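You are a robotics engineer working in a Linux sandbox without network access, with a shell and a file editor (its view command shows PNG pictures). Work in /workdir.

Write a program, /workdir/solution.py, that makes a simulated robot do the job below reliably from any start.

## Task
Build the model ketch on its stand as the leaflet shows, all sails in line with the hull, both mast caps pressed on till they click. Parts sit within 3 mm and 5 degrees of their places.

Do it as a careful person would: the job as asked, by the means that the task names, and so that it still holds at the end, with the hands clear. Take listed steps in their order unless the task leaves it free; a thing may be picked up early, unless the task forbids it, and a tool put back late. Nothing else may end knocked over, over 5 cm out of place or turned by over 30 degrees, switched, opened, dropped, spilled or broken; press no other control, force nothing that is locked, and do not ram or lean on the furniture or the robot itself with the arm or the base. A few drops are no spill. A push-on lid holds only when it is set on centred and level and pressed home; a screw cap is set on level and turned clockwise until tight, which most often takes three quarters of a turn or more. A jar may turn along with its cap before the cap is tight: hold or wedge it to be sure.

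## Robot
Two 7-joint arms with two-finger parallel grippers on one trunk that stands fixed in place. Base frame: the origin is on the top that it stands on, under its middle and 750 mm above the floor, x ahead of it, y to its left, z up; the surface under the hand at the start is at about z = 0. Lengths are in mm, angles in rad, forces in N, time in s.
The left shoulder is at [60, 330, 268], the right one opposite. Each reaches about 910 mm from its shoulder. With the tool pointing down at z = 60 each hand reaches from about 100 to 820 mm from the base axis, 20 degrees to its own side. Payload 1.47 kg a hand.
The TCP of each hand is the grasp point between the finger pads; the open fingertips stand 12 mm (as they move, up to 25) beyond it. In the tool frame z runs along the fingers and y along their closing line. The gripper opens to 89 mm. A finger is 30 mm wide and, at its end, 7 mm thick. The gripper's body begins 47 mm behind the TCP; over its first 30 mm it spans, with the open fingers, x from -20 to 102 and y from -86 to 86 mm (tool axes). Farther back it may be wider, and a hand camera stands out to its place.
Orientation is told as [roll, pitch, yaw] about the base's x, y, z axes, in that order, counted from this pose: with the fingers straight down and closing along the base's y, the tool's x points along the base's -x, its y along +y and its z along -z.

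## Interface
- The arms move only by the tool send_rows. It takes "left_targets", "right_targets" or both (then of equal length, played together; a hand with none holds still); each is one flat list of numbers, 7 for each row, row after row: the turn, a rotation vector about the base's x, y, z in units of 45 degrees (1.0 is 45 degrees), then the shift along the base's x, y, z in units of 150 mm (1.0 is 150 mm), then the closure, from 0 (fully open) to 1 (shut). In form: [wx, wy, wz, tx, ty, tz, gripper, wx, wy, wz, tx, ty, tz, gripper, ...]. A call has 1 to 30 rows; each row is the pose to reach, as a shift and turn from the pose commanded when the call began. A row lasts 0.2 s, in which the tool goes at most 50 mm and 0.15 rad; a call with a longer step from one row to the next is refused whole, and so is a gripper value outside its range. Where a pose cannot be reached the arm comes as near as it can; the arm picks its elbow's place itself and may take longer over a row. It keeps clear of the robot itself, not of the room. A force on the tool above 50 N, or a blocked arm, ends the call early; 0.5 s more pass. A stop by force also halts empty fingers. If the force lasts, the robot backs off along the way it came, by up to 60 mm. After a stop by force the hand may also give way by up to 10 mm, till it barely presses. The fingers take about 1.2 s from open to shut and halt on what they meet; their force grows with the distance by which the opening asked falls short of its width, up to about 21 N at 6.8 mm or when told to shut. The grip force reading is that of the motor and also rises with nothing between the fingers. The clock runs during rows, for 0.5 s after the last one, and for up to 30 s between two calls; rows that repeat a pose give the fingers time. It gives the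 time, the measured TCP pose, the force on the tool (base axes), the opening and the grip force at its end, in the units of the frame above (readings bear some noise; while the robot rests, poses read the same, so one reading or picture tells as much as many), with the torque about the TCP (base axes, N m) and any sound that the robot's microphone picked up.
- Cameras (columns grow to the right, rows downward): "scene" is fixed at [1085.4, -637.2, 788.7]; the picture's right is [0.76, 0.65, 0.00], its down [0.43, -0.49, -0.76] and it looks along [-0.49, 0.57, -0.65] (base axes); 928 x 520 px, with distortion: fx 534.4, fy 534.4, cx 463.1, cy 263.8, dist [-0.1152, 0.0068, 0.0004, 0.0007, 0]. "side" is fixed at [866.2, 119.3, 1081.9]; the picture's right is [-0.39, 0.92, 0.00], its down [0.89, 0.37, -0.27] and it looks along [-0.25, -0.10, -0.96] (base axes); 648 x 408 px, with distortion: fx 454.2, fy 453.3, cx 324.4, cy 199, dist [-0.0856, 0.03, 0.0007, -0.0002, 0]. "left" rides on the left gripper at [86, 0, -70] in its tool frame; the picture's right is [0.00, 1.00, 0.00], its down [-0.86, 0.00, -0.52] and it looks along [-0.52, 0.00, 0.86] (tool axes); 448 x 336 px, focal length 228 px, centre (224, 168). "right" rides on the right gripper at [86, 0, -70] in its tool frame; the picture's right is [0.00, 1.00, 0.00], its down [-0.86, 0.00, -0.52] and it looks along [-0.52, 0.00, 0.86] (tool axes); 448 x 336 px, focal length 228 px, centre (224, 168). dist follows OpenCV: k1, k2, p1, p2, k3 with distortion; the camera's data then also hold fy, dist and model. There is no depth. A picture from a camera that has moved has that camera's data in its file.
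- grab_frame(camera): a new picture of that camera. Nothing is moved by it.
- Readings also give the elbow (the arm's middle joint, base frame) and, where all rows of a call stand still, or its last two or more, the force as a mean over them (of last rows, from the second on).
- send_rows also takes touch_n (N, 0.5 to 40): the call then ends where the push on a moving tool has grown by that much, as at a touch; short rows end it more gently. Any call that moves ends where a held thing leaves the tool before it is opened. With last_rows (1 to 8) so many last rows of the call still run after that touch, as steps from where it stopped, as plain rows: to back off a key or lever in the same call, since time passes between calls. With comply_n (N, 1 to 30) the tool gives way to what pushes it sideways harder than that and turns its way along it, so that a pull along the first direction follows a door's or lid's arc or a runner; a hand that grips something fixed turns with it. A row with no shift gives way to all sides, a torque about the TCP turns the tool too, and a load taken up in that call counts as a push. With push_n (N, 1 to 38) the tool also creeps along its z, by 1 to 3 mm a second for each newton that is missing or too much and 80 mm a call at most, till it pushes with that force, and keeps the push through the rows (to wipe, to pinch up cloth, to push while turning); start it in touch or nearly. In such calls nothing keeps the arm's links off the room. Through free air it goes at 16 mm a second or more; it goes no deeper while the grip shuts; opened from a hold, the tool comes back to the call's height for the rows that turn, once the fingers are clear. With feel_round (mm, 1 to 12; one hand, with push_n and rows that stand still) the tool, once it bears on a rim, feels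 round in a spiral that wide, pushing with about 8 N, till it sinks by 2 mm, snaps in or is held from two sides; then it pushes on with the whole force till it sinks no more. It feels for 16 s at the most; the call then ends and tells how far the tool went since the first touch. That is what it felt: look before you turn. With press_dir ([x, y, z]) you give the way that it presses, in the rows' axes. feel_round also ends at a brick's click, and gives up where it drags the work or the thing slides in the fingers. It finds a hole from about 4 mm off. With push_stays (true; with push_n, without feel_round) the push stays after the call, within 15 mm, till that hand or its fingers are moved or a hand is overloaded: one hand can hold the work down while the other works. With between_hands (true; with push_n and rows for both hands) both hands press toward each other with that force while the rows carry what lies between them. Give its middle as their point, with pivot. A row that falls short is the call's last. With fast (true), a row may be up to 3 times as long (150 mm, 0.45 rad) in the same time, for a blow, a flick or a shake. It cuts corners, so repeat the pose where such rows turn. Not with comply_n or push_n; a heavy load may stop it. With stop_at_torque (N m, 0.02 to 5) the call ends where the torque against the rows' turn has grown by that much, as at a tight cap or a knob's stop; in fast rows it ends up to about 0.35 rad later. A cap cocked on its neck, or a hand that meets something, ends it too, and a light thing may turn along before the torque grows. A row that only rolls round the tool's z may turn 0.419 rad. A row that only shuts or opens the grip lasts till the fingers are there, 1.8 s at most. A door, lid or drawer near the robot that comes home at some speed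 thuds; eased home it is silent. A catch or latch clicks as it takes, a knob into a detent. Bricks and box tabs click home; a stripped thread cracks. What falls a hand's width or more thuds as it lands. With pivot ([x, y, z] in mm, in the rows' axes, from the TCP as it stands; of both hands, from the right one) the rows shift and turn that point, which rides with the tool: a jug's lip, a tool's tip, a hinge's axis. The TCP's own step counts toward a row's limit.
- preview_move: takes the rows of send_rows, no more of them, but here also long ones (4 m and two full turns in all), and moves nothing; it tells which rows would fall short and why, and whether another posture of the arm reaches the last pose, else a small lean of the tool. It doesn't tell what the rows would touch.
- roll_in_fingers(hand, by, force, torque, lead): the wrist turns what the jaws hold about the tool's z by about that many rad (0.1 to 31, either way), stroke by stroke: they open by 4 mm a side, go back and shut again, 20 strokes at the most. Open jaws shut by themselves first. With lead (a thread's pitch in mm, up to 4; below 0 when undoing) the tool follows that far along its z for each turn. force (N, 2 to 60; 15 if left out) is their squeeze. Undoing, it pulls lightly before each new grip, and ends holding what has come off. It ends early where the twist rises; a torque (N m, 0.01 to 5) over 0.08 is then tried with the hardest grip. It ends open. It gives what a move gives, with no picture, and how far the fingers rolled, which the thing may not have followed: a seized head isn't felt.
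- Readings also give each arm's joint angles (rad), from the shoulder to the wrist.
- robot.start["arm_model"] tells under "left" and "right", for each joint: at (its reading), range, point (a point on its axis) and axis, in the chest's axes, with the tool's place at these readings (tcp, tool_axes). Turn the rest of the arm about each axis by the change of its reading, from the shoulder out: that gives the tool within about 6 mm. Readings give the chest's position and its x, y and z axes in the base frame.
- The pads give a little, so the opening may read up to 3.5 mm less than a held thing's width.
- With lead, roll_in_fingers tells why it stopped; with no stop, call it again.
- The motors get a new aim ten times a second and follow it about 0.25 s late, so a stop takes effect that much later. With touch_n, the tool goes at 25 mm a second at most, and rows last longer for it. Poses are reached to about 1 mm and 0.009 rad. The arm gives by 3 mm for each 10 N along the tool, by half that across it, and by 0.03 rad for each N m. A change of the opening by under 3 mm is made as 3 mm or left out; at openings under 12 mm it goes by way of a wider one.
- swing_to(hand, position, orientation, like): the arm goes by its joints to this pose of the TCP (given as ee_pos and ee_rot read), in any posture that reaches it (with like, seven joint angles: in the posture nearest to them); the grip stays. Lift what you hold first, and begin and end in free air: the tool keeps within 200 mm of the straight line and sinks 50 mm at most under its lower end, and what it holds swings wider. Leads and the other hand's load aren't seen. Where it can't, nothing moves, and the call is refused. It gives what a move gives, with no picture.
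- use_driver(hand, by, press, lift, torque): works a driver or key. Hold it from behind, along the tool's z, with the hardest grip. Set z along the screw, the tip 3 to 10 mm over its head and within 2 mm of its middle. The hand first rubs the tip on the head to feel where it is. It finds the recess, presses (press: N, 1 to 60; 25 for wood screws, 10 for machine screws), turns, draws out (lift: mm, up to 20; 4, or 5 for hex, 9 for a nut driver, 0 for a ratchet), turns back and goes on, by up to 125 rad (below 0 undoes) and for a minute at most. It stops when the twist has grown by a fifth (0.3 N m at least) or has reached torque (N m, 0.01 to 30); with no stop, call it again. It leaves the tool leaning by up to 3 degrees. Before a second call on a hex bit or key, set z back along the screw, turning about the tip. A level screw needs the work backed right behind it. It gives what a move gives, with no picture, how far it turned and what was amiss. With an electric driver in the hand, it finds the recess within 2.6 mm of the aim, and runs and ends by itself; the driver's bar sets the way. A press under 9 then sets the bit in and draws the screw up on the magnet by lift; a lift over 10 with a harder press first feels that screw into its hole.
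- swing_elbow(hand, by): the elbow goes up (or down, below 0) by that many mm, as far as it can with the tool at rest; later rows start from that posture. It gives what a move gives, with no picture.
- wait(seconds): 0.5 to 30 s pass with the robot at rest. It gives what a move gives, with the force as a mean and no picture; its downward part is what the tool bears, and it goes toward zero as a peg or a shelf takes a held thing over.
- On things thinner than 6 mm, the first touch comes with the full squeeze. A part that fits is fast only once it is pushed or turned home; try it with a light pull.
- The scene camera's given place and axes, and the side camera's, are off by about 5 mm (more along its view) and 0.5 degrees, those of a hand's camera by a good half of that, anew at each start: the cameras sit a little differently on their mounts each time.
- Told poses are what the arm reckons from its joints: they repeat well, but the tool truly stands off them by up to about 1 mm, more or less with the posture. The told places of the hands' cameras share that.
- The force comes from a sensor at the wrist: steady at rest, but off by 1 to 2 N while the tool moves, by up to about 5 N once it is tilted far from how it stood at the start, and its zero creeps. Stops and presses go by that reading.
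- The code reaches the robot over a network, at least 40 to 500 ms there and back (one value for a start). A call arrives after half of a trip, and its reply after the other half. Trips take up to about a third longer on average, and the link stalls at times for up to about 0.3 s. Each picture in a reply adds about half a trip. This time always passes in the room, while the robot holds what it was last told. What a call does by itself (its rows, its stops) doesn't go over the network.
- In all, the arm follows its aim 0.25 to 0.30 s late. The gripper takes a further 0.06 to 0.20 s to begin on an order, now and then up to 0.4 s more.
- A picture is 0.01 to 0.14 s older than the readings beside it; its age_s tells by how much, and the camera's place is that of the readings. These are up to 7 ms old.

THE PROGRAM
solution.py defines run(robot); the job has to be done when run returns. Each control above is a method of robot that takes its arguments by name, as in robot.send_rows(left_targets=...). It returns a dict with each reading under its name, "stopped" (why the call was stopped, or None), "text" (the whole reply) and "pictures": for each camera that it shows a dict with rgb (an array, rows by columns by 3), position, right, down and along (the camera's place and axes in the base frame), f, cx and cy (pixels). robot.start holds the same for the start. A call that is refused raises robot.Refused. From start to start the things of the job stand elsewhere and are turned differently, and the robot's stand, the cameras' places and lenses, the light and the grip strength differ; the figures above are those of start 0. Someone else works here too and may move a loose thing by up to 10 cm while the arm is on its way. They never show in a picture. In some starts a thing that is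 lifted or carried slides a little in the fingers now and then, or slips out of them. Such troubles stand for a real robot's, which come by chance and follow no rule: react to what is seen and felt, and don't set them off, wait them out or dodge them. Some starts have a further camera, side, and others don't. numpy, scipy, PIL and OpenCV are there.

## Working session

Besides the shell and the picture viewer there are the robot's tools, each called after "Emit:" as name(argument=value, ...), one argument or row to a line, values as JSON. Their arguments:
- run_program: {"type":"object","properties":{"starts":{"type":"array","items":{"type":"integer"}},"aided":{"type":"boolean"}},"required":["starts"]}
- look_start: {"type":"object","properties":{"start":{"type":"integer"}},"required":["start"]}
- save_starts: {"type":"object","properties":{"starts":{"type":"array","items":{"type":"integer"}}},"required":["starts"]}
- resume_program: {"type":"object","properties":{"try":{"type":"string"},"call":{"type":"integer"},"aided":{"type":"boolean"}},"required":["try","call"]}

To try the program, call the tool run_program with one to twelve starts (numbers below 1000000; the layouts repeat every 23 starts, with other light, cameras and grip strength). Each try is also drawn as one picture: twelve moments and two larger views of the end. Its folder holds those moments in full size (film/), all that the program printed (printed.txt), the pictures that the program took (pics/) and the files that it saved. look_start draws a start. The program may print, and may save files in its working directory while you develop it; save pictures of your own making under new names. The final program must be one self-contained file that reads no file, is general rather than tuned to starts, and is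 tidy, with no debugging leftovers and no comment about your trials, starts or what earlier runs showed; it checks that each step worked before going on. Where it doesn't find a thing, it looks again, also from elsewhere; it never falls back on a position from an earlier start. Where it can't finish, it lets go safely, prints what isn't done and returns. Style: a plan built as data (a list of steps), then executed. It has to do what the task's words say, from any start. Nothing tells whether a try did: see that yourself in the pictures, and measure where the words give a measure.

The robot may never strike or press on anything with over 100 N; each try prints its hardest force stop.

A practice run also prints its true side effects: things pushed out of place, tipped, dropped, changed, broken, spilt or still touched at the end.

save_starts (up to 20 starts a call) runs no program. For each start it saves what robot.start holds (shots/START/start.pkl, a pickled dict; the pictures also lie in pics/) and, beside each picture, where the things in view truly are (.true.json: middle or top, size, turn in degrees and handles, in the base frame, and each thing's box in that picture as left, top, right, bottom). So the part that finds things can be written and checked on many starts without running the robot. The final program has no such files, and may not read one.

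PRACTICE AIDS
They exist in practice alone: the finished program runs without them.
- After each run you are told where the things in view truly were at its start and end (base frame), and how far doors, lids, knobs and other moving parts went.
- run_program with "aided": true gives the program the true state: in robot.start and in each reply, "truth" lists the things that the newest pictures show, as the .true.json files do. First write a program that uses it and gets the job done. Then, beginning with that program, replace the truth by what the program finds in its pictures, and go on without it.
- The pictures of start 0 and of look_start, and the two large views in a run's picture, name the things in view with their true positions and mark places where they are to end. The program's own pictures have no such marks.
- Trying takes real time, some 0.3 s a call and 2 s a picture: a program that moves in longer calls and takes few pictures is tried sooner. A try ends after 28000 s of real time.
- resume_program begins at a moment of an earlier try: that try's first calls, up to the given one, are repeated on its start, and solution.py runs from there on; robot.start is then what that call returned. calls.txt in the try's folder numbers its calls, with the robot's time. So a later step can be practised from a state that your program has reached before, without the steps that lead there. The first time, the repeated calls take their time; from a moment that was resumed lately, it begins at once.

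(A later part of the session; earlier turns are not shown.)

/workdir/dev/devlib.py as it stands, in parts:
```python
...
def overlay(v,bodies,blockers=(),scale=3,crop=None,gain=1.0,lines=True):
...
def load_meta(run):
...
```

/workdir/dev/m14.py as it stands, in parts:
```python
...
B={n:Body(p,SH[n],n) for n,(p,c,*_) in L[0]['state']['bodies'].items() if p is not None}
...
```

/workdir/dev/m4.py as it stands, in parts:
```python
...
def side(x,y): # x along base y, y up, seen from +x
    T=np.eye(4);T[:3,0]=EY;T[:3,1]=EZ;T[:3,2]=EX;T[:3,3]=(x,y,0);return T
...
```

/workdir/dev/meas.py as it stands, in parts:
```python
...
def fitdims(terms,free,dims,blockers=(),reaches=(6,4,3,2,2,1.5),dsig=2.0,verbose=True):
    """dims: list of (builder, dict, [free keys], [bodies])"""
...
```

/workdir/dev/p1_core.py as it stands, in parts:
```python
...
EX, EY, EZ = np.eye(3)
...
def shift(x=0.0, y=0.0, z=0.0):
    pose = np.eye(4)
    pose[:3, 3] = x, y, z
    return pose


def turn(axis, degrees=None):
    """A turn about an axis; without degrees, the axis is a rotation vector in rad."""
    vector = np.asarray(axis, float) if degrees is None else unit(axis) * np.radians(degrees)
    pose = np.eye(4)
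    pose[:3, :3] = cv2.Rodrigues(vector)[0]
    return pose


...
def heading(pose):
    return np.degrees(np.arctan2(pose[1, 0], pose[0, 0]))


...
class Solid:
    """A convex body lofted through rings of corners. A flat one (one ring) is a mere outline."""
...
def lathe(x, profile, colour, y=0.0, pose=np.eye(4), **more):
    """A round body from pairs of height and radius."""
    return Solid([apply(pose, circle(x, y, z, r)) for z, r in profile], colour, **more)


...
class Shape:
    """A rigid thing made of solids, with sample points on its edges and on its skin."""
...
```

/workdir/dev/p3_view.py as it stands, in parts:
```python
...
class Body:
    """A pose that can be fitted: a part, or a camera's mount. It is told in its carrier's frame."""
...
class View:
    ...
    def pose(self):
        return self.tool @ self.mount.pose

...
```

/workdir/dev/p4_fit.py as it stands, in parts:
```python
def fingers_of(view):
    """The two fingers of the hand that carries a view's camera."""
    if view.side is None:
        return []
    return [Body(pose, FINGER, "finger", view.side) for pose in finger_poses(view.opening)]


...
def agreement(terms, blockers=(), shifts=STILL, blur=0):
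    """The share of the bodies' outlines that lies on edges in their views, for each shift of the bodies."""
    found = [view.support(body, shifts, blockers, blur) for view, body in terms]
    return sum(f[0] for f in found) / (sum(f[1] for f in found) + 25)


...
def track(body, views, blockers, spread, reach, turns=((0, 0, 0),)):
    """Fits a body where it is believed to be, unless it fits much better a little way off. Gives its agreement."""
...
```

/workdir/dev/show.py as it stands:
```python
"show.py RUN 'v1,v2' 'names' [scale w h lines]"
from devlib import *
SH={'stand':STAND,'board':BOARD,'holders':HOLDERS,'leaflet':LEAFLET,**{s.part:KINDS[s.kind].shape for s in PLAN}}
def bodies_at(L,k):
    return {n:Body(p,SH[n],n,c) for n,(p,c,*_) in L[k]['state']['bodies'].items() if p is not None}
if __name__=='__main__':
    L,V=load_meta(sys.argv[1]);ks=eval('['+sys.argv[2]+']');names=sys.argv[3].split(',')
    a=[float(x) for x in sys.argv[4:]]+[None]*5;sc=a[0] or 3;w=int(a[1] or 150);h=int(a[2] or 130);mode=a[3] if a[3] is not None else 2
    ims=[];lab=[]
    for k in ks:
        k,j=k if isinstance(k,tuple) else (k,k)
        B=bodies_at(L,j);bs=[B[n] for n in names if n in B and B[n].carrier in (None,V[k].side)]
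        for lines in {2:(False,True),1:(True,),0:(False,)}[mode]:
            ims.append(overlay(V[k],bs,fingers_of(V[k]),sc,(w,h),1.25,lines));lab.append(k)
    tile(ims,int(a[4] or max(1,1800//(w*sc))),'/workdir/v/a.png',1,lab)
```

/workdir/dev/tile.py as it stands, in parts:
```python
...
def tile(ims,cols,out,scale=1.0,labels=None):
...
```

```bash
cd /workdir; cut -c1-130 runs/022_start16/printed.txt | awk '/== cask/{f=1} f' | awk '/left/{n++; if(n>5 && !/plan/) next} !/left/{n=0} {print}' | head -90; cd dev; python show.py 022 '(14,15),(15,16),(18,19),(19,19),(25,26),(29,30),(36,37),(40,41)' 'cask,hatch,dinghy' 3 130 130 1 4 >/dev/null
```

```text
[57 c337 v11] == cask
[65 c350 v13]   located cask 0.65 at [548.6 110.4  20.3] hd 110.9 tilt 0.2 TRUE [549.0, 111.0, 21.0] 111.0 0
[67 c350 v13]   plan left cost 1.2 tilt 0 grasp [ 0.  0. 29.] z [ 0.  0. -1.] x [-1.  0.  0.] open 33.4
[69 c353 v14]   hover 0.61 at [548.7 110.6  20.2] hd -159.1 tilt 0.3 TRUE [549.0, 111.0, 21.0] 111.0 0
[71 c357 v15]   around at [548.8 110.7  20.3] hd -159.1 tilt 0.4 TRUE [549.0, 111.0, 21.0] 111.0 0
[72 c358 v15]   gripped 15.9 force [ 0.1  0.  -0.7]
[74 c361 v16]   held 0.48 opening 15.9 moved [ 2.8  0.  -2.7] [-0.1 -8.1 -0. ] force [ 0.2 -0.1 -0.9]
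[79 c367 v17]   held 0.42 opening 15.9 moved [ 0.3  0.  -0.1] [-0.1  0.2 -0. ] force [ 0.1 -0.3 -0.9]
[79 c367 v17]   seat 0.73 moved [-0.2 -0.1 -0.1] [ 0.3 -0.1  0.1]
[80 c370 v18]   held 0.37 opening 15.9 moved [ 0.1  0.  -0.1] [-0.  -0.1 -0. ] force [ 0.1 -0.5 -0.8]
[81 c370 v18]   seat 0.73 moved [ 0.1  0.1 -0.3] [ 0. -0. -0.]
[83 c373 v19]   held 0.45 opening 15.9 moved [ 0.1  0.  -0.1] [-0.  0. -0.] force [-0.1 -0.1 -0.8]
[83 c373 v19]   seat 0.72 moved [ 0.1  0.1 -0.1] [ 0. -0. -0.]
[85 c376 v19]     left 10.9 against 1.6 across [-0.1 -0.4 -0. ] aside [0. 0. 0.] None
[87 c377 v19]     left 10.7 against 1.4 across [-0.2 -0.6 -0. ] aside [-0.  -0.1 -0. ] None
[87 c378 v19]     left 7.8 against -0.6 across [ 0.5 -0.5 -0. ] aside [-0.1 -0.2 -0. ] None
[88 c379 v19]     left 5.2 against -0.1 across [-0.1 -1.4 -0. ] aside [ 0.1 -0.4 -0. ] None
[89 c380 v19]     left 3.8 against 2.1 across [-0.6  0.3  0. ] aside [ 0.  -0.9 -0. ] None
[221 c487 v19]   fed False
[223 c490 v20]   rel [0.1 2.  3.1]
[230 c499 v22]   seat 0.64 moved [0.  2.3 0.3] [-0.2  0.3  0.5]
[230 c499 v22]   placed 0.40 error [0.5 1.3] rel [-0.2 -0.1 -0.4] at [500.2 -93.   96.8] hd 90.0 tilt 1.3 TRUE [500.0, -92.0, 97.0
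[231 c500 v22] == hatch
[236 c509 v24]   located hatch 0.63 at [656.2 -60.1  17.9] hd -163.6 tilt 0.5 TRUE [657.0, -60.0, 18.0] -164.0 0
[236 c509 v24]   plan right cost 3.4 tilt 1 grasp [ 0.  0. 29.] z [ 0.  0. -1.] x [-1.  0.  0.] open 39.8
[242 c517 v25]   hover 0.61 at [656.5 -60.3  18. ] hd -73.7 tilt 0.6 TRUE [657.0, -60.0, 18.0] -164.0 0
[245 c521 v26]   around at [656.5 -60.2  17.8] hd -73.9 tilt 0.4 TRUE [657.0, -60.0, 18.0] -164.0 0
[245 c522 v26]   gripped 21.9 force [-0.1  0.   0.1]
[247 c525 v27]   held 0.61 opening 21.9 moved [-0.  -0.   0.3] [ 0.   0.4 -0. ] force [ 0.3  0.1 -0.4]
[249 c528 v28]   held 0.64 opening 21.9 moved [-0.   0.   0.1] [ 0.  -0.1  0. ] force [-0.1  0.1 -0.8]
[249 c528 v28]   seat 0.60 moved [-0.2 -0.  -0.2] [-0.1  0.   0.2]
[253 c533 v29]   held 0.60 opening 21.9 moved [ 0.  -0.   0.1] [0.1 0.2 0. ] force [-0.1 -0.1 -0.3]
[253 c533 v29]   seat 0.58 moved [0.1 0.1 0.3] [ 0.  -0.1 -0. ]
[255 c536 v30]   held 0.58 opening 21.9 moved [-0.  -0.  -0.1] [ 0.  -0.4  0. ] force [ 0.   0.  -0.6]
[255 c536 v30]   seat 0.57 moved [-0.   0.1 -0.1] [-0.1 -0.1  0. ]
[257 c540 v30]     left 3.5 against 0.9 across [-0.3 -0.7  0. ] aside [0. 0. 0.] None
[258 c541 v30]     left 3.2 against 3.6 across [-1.3 -1.6  0. ] aside [-0.1 -0.2  0. ] None
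[262 c545 v30]     left -1.0 against 2.5 across [-0.6 -0.7  0. ] aside [-0.7 -0.9  0. ] None
[263 c546 v30]     left -1.0 against 3.7 across [ 0.2  0.4 -0. ] aside [-0.9 -1.1  0. ] None
[263 c546 v30]   fed True
[266 c549 v31]   rel [-1.   0.4 -1. ]
[272 c558 v33]   seat 0.63 moved [-0.2 -0.2 -0.1] [0.1 0.2 0.1]
[272 c558 v33]   placed 0.59 error [0.4 1.7] rel [-0.3  0.2 -0.1] at [498.5  12.1  94.1] hd -88.9 tilt 1.2 TRUE [499.0, 12.0, 94.0
[273 c559 v33] == dinghy
[279 c572 v35]   located dinghy 0.72 at [609.1  72.7  19.6] hd -114.1 tilt 0.8 TRUE [610.0, 73.0, 19.0] -114.0 0
[279 c572 v35]   plan left cost 3.8 tilt 1 grasp [ 0.   0.  27.9] z [ 0.  0. -1.] x [-1.  0.  0.] open 41.5
[289 c587 v36]   hover 0.56 at [609.7  72.9  19.8] hd -114.1 tilt 0.8 TRUE [610.0, 73.0, 19.0] -114.0 0
[291 c591 v37]   around at [610.2  73.9  21.4] hd -114.0 tilt 0.7 TRUE [610.0, 73.0, 19.0] -114.0 0
[292 c592 v37]   gripped 23.5 force [-0.5  0.  -0.4]
[294 c595 v38]   held 0.49 opening 23.5 moved [ 0.   0.1 -0.4] [ 0.  -0.4  0.1] force [-0.6  0.2 -0.9]
[301 c602 v39]   held 0.50 opening 23.5 moved [ 0.2 -0.   0.4] [-0.3  0.   0.2] force [-0.3  0.2 -0.5]
[301 c602 v39]   seat 0.69 moved [-0.  -0.2  0.3] [ 0.3 -0.2 -0.1]
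[303 c605 v40]   held 0.50 opening 23.5 moved [ 0.  -0.  -0.1] [-0.2  0.   0.1] force [-0.4 -1.3 -1. ]
[303 c605 v40]   seat 0.67 moved [-0.   0.1 -0.2] [-0.2 -0.2 -0.1]
[307 c608 v41]   held 0.47 opening 23.5 moved [ 0.  -0.  -0.4] [-0.1 -0.3  0. ] force [-0.5 -0.5 -0.4]
[307 c608 v41]   seat 0.65 moved [-0.1  0.1 -0. ] [-0.1 -0.2 -0. ]
[310 c611 v41]     left 7.0 against 2.5 across [ 0.1 -1.2 -0. ] aside [0. 0. 0.] None
[312 c613 v41]     left 6.4 against 0.3 across [0.2 0.5 0. ] aside [ 0.1 -0.9 -0. ] None
[313 c614 v41]     left 5.5 against 2.1 across [-0.2 -0.1 -0. ] aside [ 0.1 -0.8 -0. ] None
[314 c615 v41]     left 3.9 against 1.9 across [-0.1 -1.1 -0. ] aside [ 0.1 -0.8 -0. ] None
[315 c616 v41]     left 2.5 against 2.3 across [-0.2 -0.5 -0. ] aside [ 0.1 -1.2 -0. ] None
[435 c719 v41]   fed False
[437 c722 v42]   rel [ 2.  -0.5  2. ]
[443 c731 v44]   seat 0.60 moved [ 0.2  3.7 -0.3] [ 0.   0.7 -0.4]
[443 c731 v44]   placed 0.59 error [0.2 1. ] rel [-0.1 -0.2 -0.1] at [500.1 -47.   95.5] hd 91.3 tilt 0.5 TRUE [500.0, -46.0, 95.0
[444 c732 v44] == cabin
[455 c749 v46]   located cabin 0.24 at [ 516.  -489.3   20.2] hd -37.5 tilt 0.9 TRUE [516.0, -489.0, 20.0] -36.0 15
[455 c749 v46]   SEARCH by truth
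[462 c760 v48]   plan right cost 6.2 tilt 9 grasp [-7.6  0.  30.8] z [ 0.13  0.   -0.99] x [-0.99  0.   -0.13] open 39.8
[466 c766 v49]   hover 0.19 at [ 515.5 -488.5   20.1] hd 143.8 tilt 1.5 TRUE [516.0, -489.0, 20.0] -36.0 15
Traceback (most recent call last):
  File "solution.py", line 1497, in run
    job.build(step)
    ~~~~~~~~~^^^^^^
  File "solution.py", line 1394, in build
    self.take(part, transfer, views)
    ~~~~~~~~~^^^^^^^^^^^^^^^^^^^^^^^
  File "solution.py", line 1269, in take
    raise Setback("it is no longer there")
<run_path>.Setback: it is no longer there
```

```bash
cd /workdir/dev; python show.py 022 '(14,15),(15,15),(16,16),(18,18),(25,26),(26,26),(29,29),(35,36),(36,37),(37,38),(40,40),(42,43)' 'cask,hatch,dinghy' 3 100 100 1 6; cat > m23.py <<'E'
from show import *
L,V=load_meta('022');ims=[]
for n,ks in (('cask',((14,14),(15,15),(18,15))),('hatch',((25,26),(26,26),(29,29))),('dinghy',((36,36),(37,38),(40,40)))):
    for k,j in ks:
        b=bodies_at(L,j)[n]
        for lines in (False,True): ims.append(overlay(V[k],[b],fingers_of(V[k]),3,(100,100),1.25,lines))
tile(ims,6,'../v/a.png')
E
python m23.py
```

```text
(no output)
```

View /workdir/v/a.png

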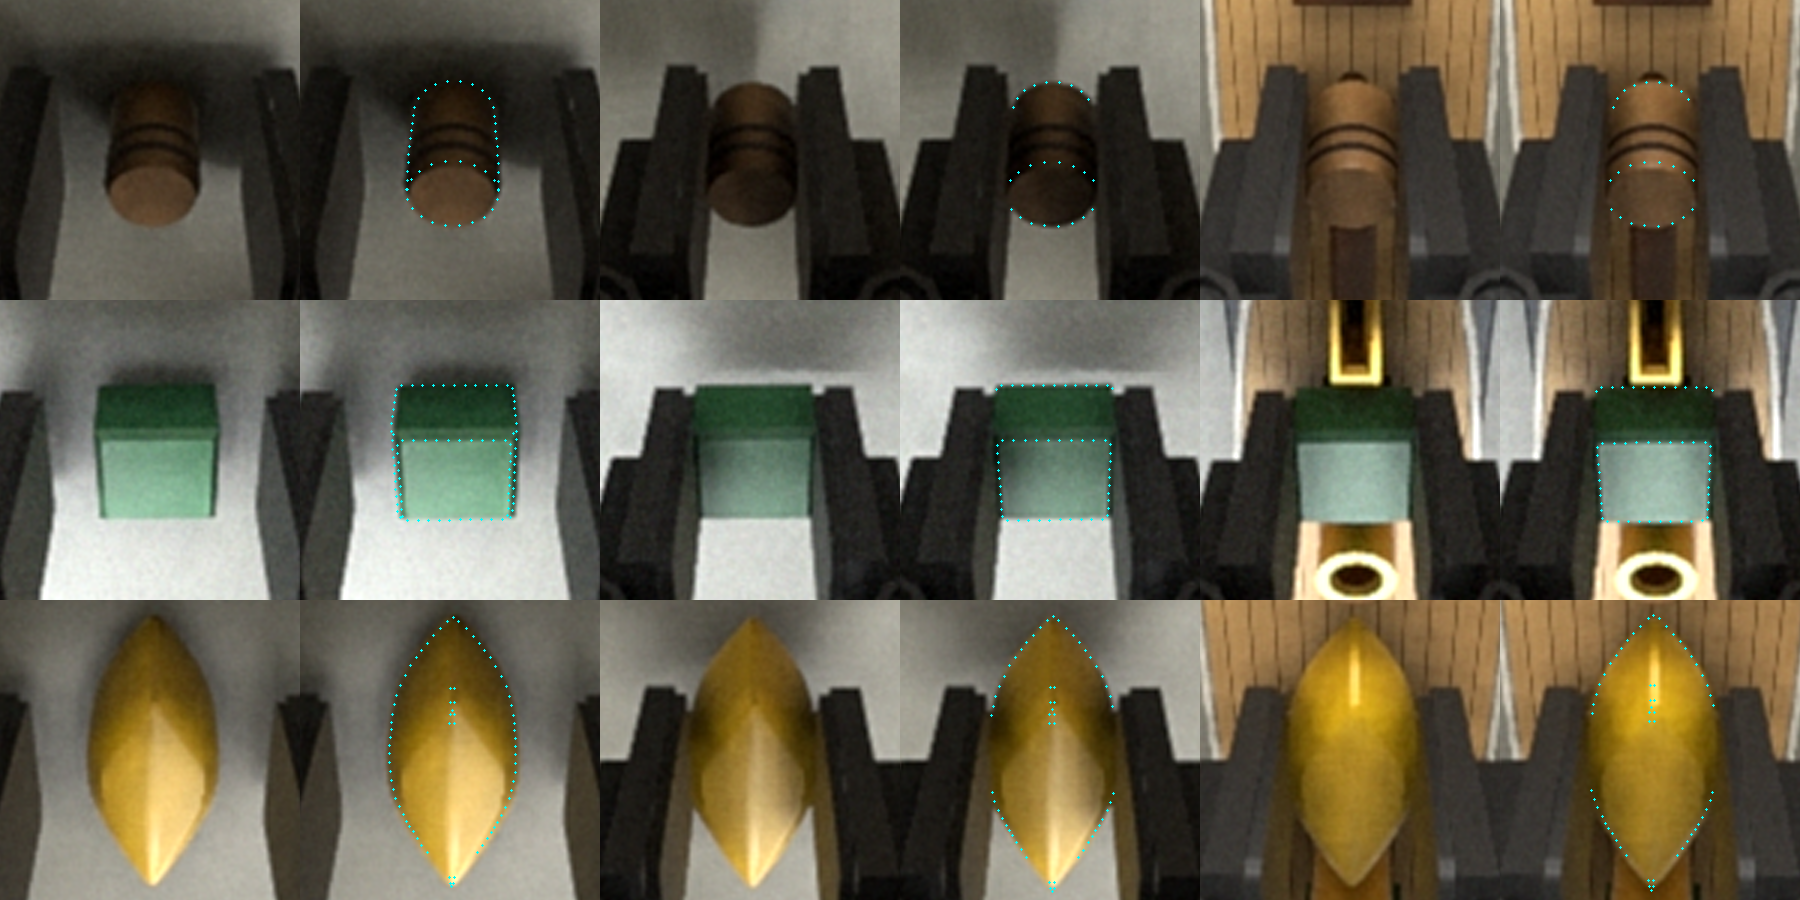

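```bash
cd /workdir/dev; cat > m24.py <<'E'
from meas import *
from show import *
L,V=load_meta('022')
import m14
def lens2(l,w,z,p):
    u=np.linspace(-1,1,13);side=np.c_[u*l,-.3-w*(1-np.abs(u)**p),np.full(13,z)];return np.r_[side,side[::-1]*(1,-1,1)]
def din(d): return Shape(Solid([lens2(d['l0'],d['w0'],0,d['p']),lens2(d['l1'],d['w1'],d['z1'],d['p']),lens2(d['l2'],d['w2'],d['z2'],d['p']),lens2(d['l3'],.4,d['z3'],d['p'])],'y'),spacing=1.5)
def cas(d): return Shape(lathe(0,[(0,d['r0']),(d['z1'],d['r1']),(d['z2'],d['r1']),(d['z3'],d['r3'])],'o'),spacing=1.5)
def go(n,mk,D,ks,keys=None):
    T=[];F={};bs=[]
    for vs,P in ([([V[k] for k in kk],bodies_at(L,kk[0]+2)[n].pose) for kk in ks]+[(m14.VS[n],m14.B[n].pose)]):
        b=Body(shift(*P[:2,3],11)@turn(EZ,heading(P)),mk(D),n);track(b,vs,(),(2,2,.05,.05,.05,2),(3,3,0));bs.append(b);F[b]=(1,1,.05,.05,.05,1)
        for v in vs: v.mount=Body(v.mount.pose.copy());F[v.mount]=(.4,.4,.3,.1,.1,.1);T.append((v,b))
    fitdims(T,F,[(mk,D,keys or list(D),bs)],(),(3,2,2,1.5,1.5),dsig=.7,verbose=False);print({k:round(x,2) for k,x in D.items()},[round(agreement([t])[0],2) for t in T])
    return [overlay(v,[b],fingers_of(v),3,(100,100),1.3) for v,b in T]
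ims=go('dinghy',din,dict(l0=26.4,w0=11.4,l1=26,w1=11,z1=8,l2=22.9,w2=8.2,z2=13,l3=20.5,z3=17,p=2.2),[(33,34,35,36)])
ims+=go('cask',cas,dict(r0=7.5,r1=8,z1=6,z2=14,z3=20,r3=7.5),[(11,12,13,14)],['r0','r1','z3','r3'])
tile(ims,6,'../v/a.png')
print(L[-1]['truth']['dinghy'],L[-1]['truth']['water cask'],L[-1]['truth']['deck cabin'],L[-1]['truth']['mast cap'])
E
python m24.py
```

```text
{'l0': 26.76, 'w0': 11.26, 'l1': 26.32, 'w1': 11.39, 'z1': 7.83, 'l2': 23.69, 'w2': 8.25, 'z2': 13.46, 'l3': 20.46, 'z3': 17.35, 'p': 2.28} [np.float64(0.7), np.float64(0.7), np.float64(0.58), np.float64(0.62), np.float64(0.67), np.float64(0.74), np.float64(0.77)]
{'r0': 7.77, 'r1': 7.98, 'z1': 6, 'z2': 14, 'z3': 19.9, 'r3': 7.14} [np.float64(0.61), np.float64(0.61), np.float64(0.62), np.float64(0.51), np.float64(0.61), np.float64(0.59)]
{'name': 'dinghy', 'centre': [500.0, -46.0, 95.0], 'size': [54.0, 24.0, 16.0], 'yaw': 90.0, 'tilt': 0, 'foot_top_z': [87.0, 103.0]} {'name': 'water cask', 'centre': [500.0, -89.0, 97.0], 'size': [16.0, 16.0, 20.0], 'yaw': 6.0, 'tilt': 0, 'foot_top_z': [87.0, 107.0]} {'name': 'deck cabin', 'centre': [516.0, -489.0, 20.0], 'size': [37.0, 31.0, 29.0], 'yaw': -36.0, 'tilt': 15, 'foot_top_z': [0.0, 40.0]} {'name': 'mast cap', 'centre': [626.0, 399.0, 7.0], 'size': [15.0, 15.0, 19.0], 'yaw': -87.0, 'tilt': 90, 'foot_top_z': [-1.0, 16.0]}
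```

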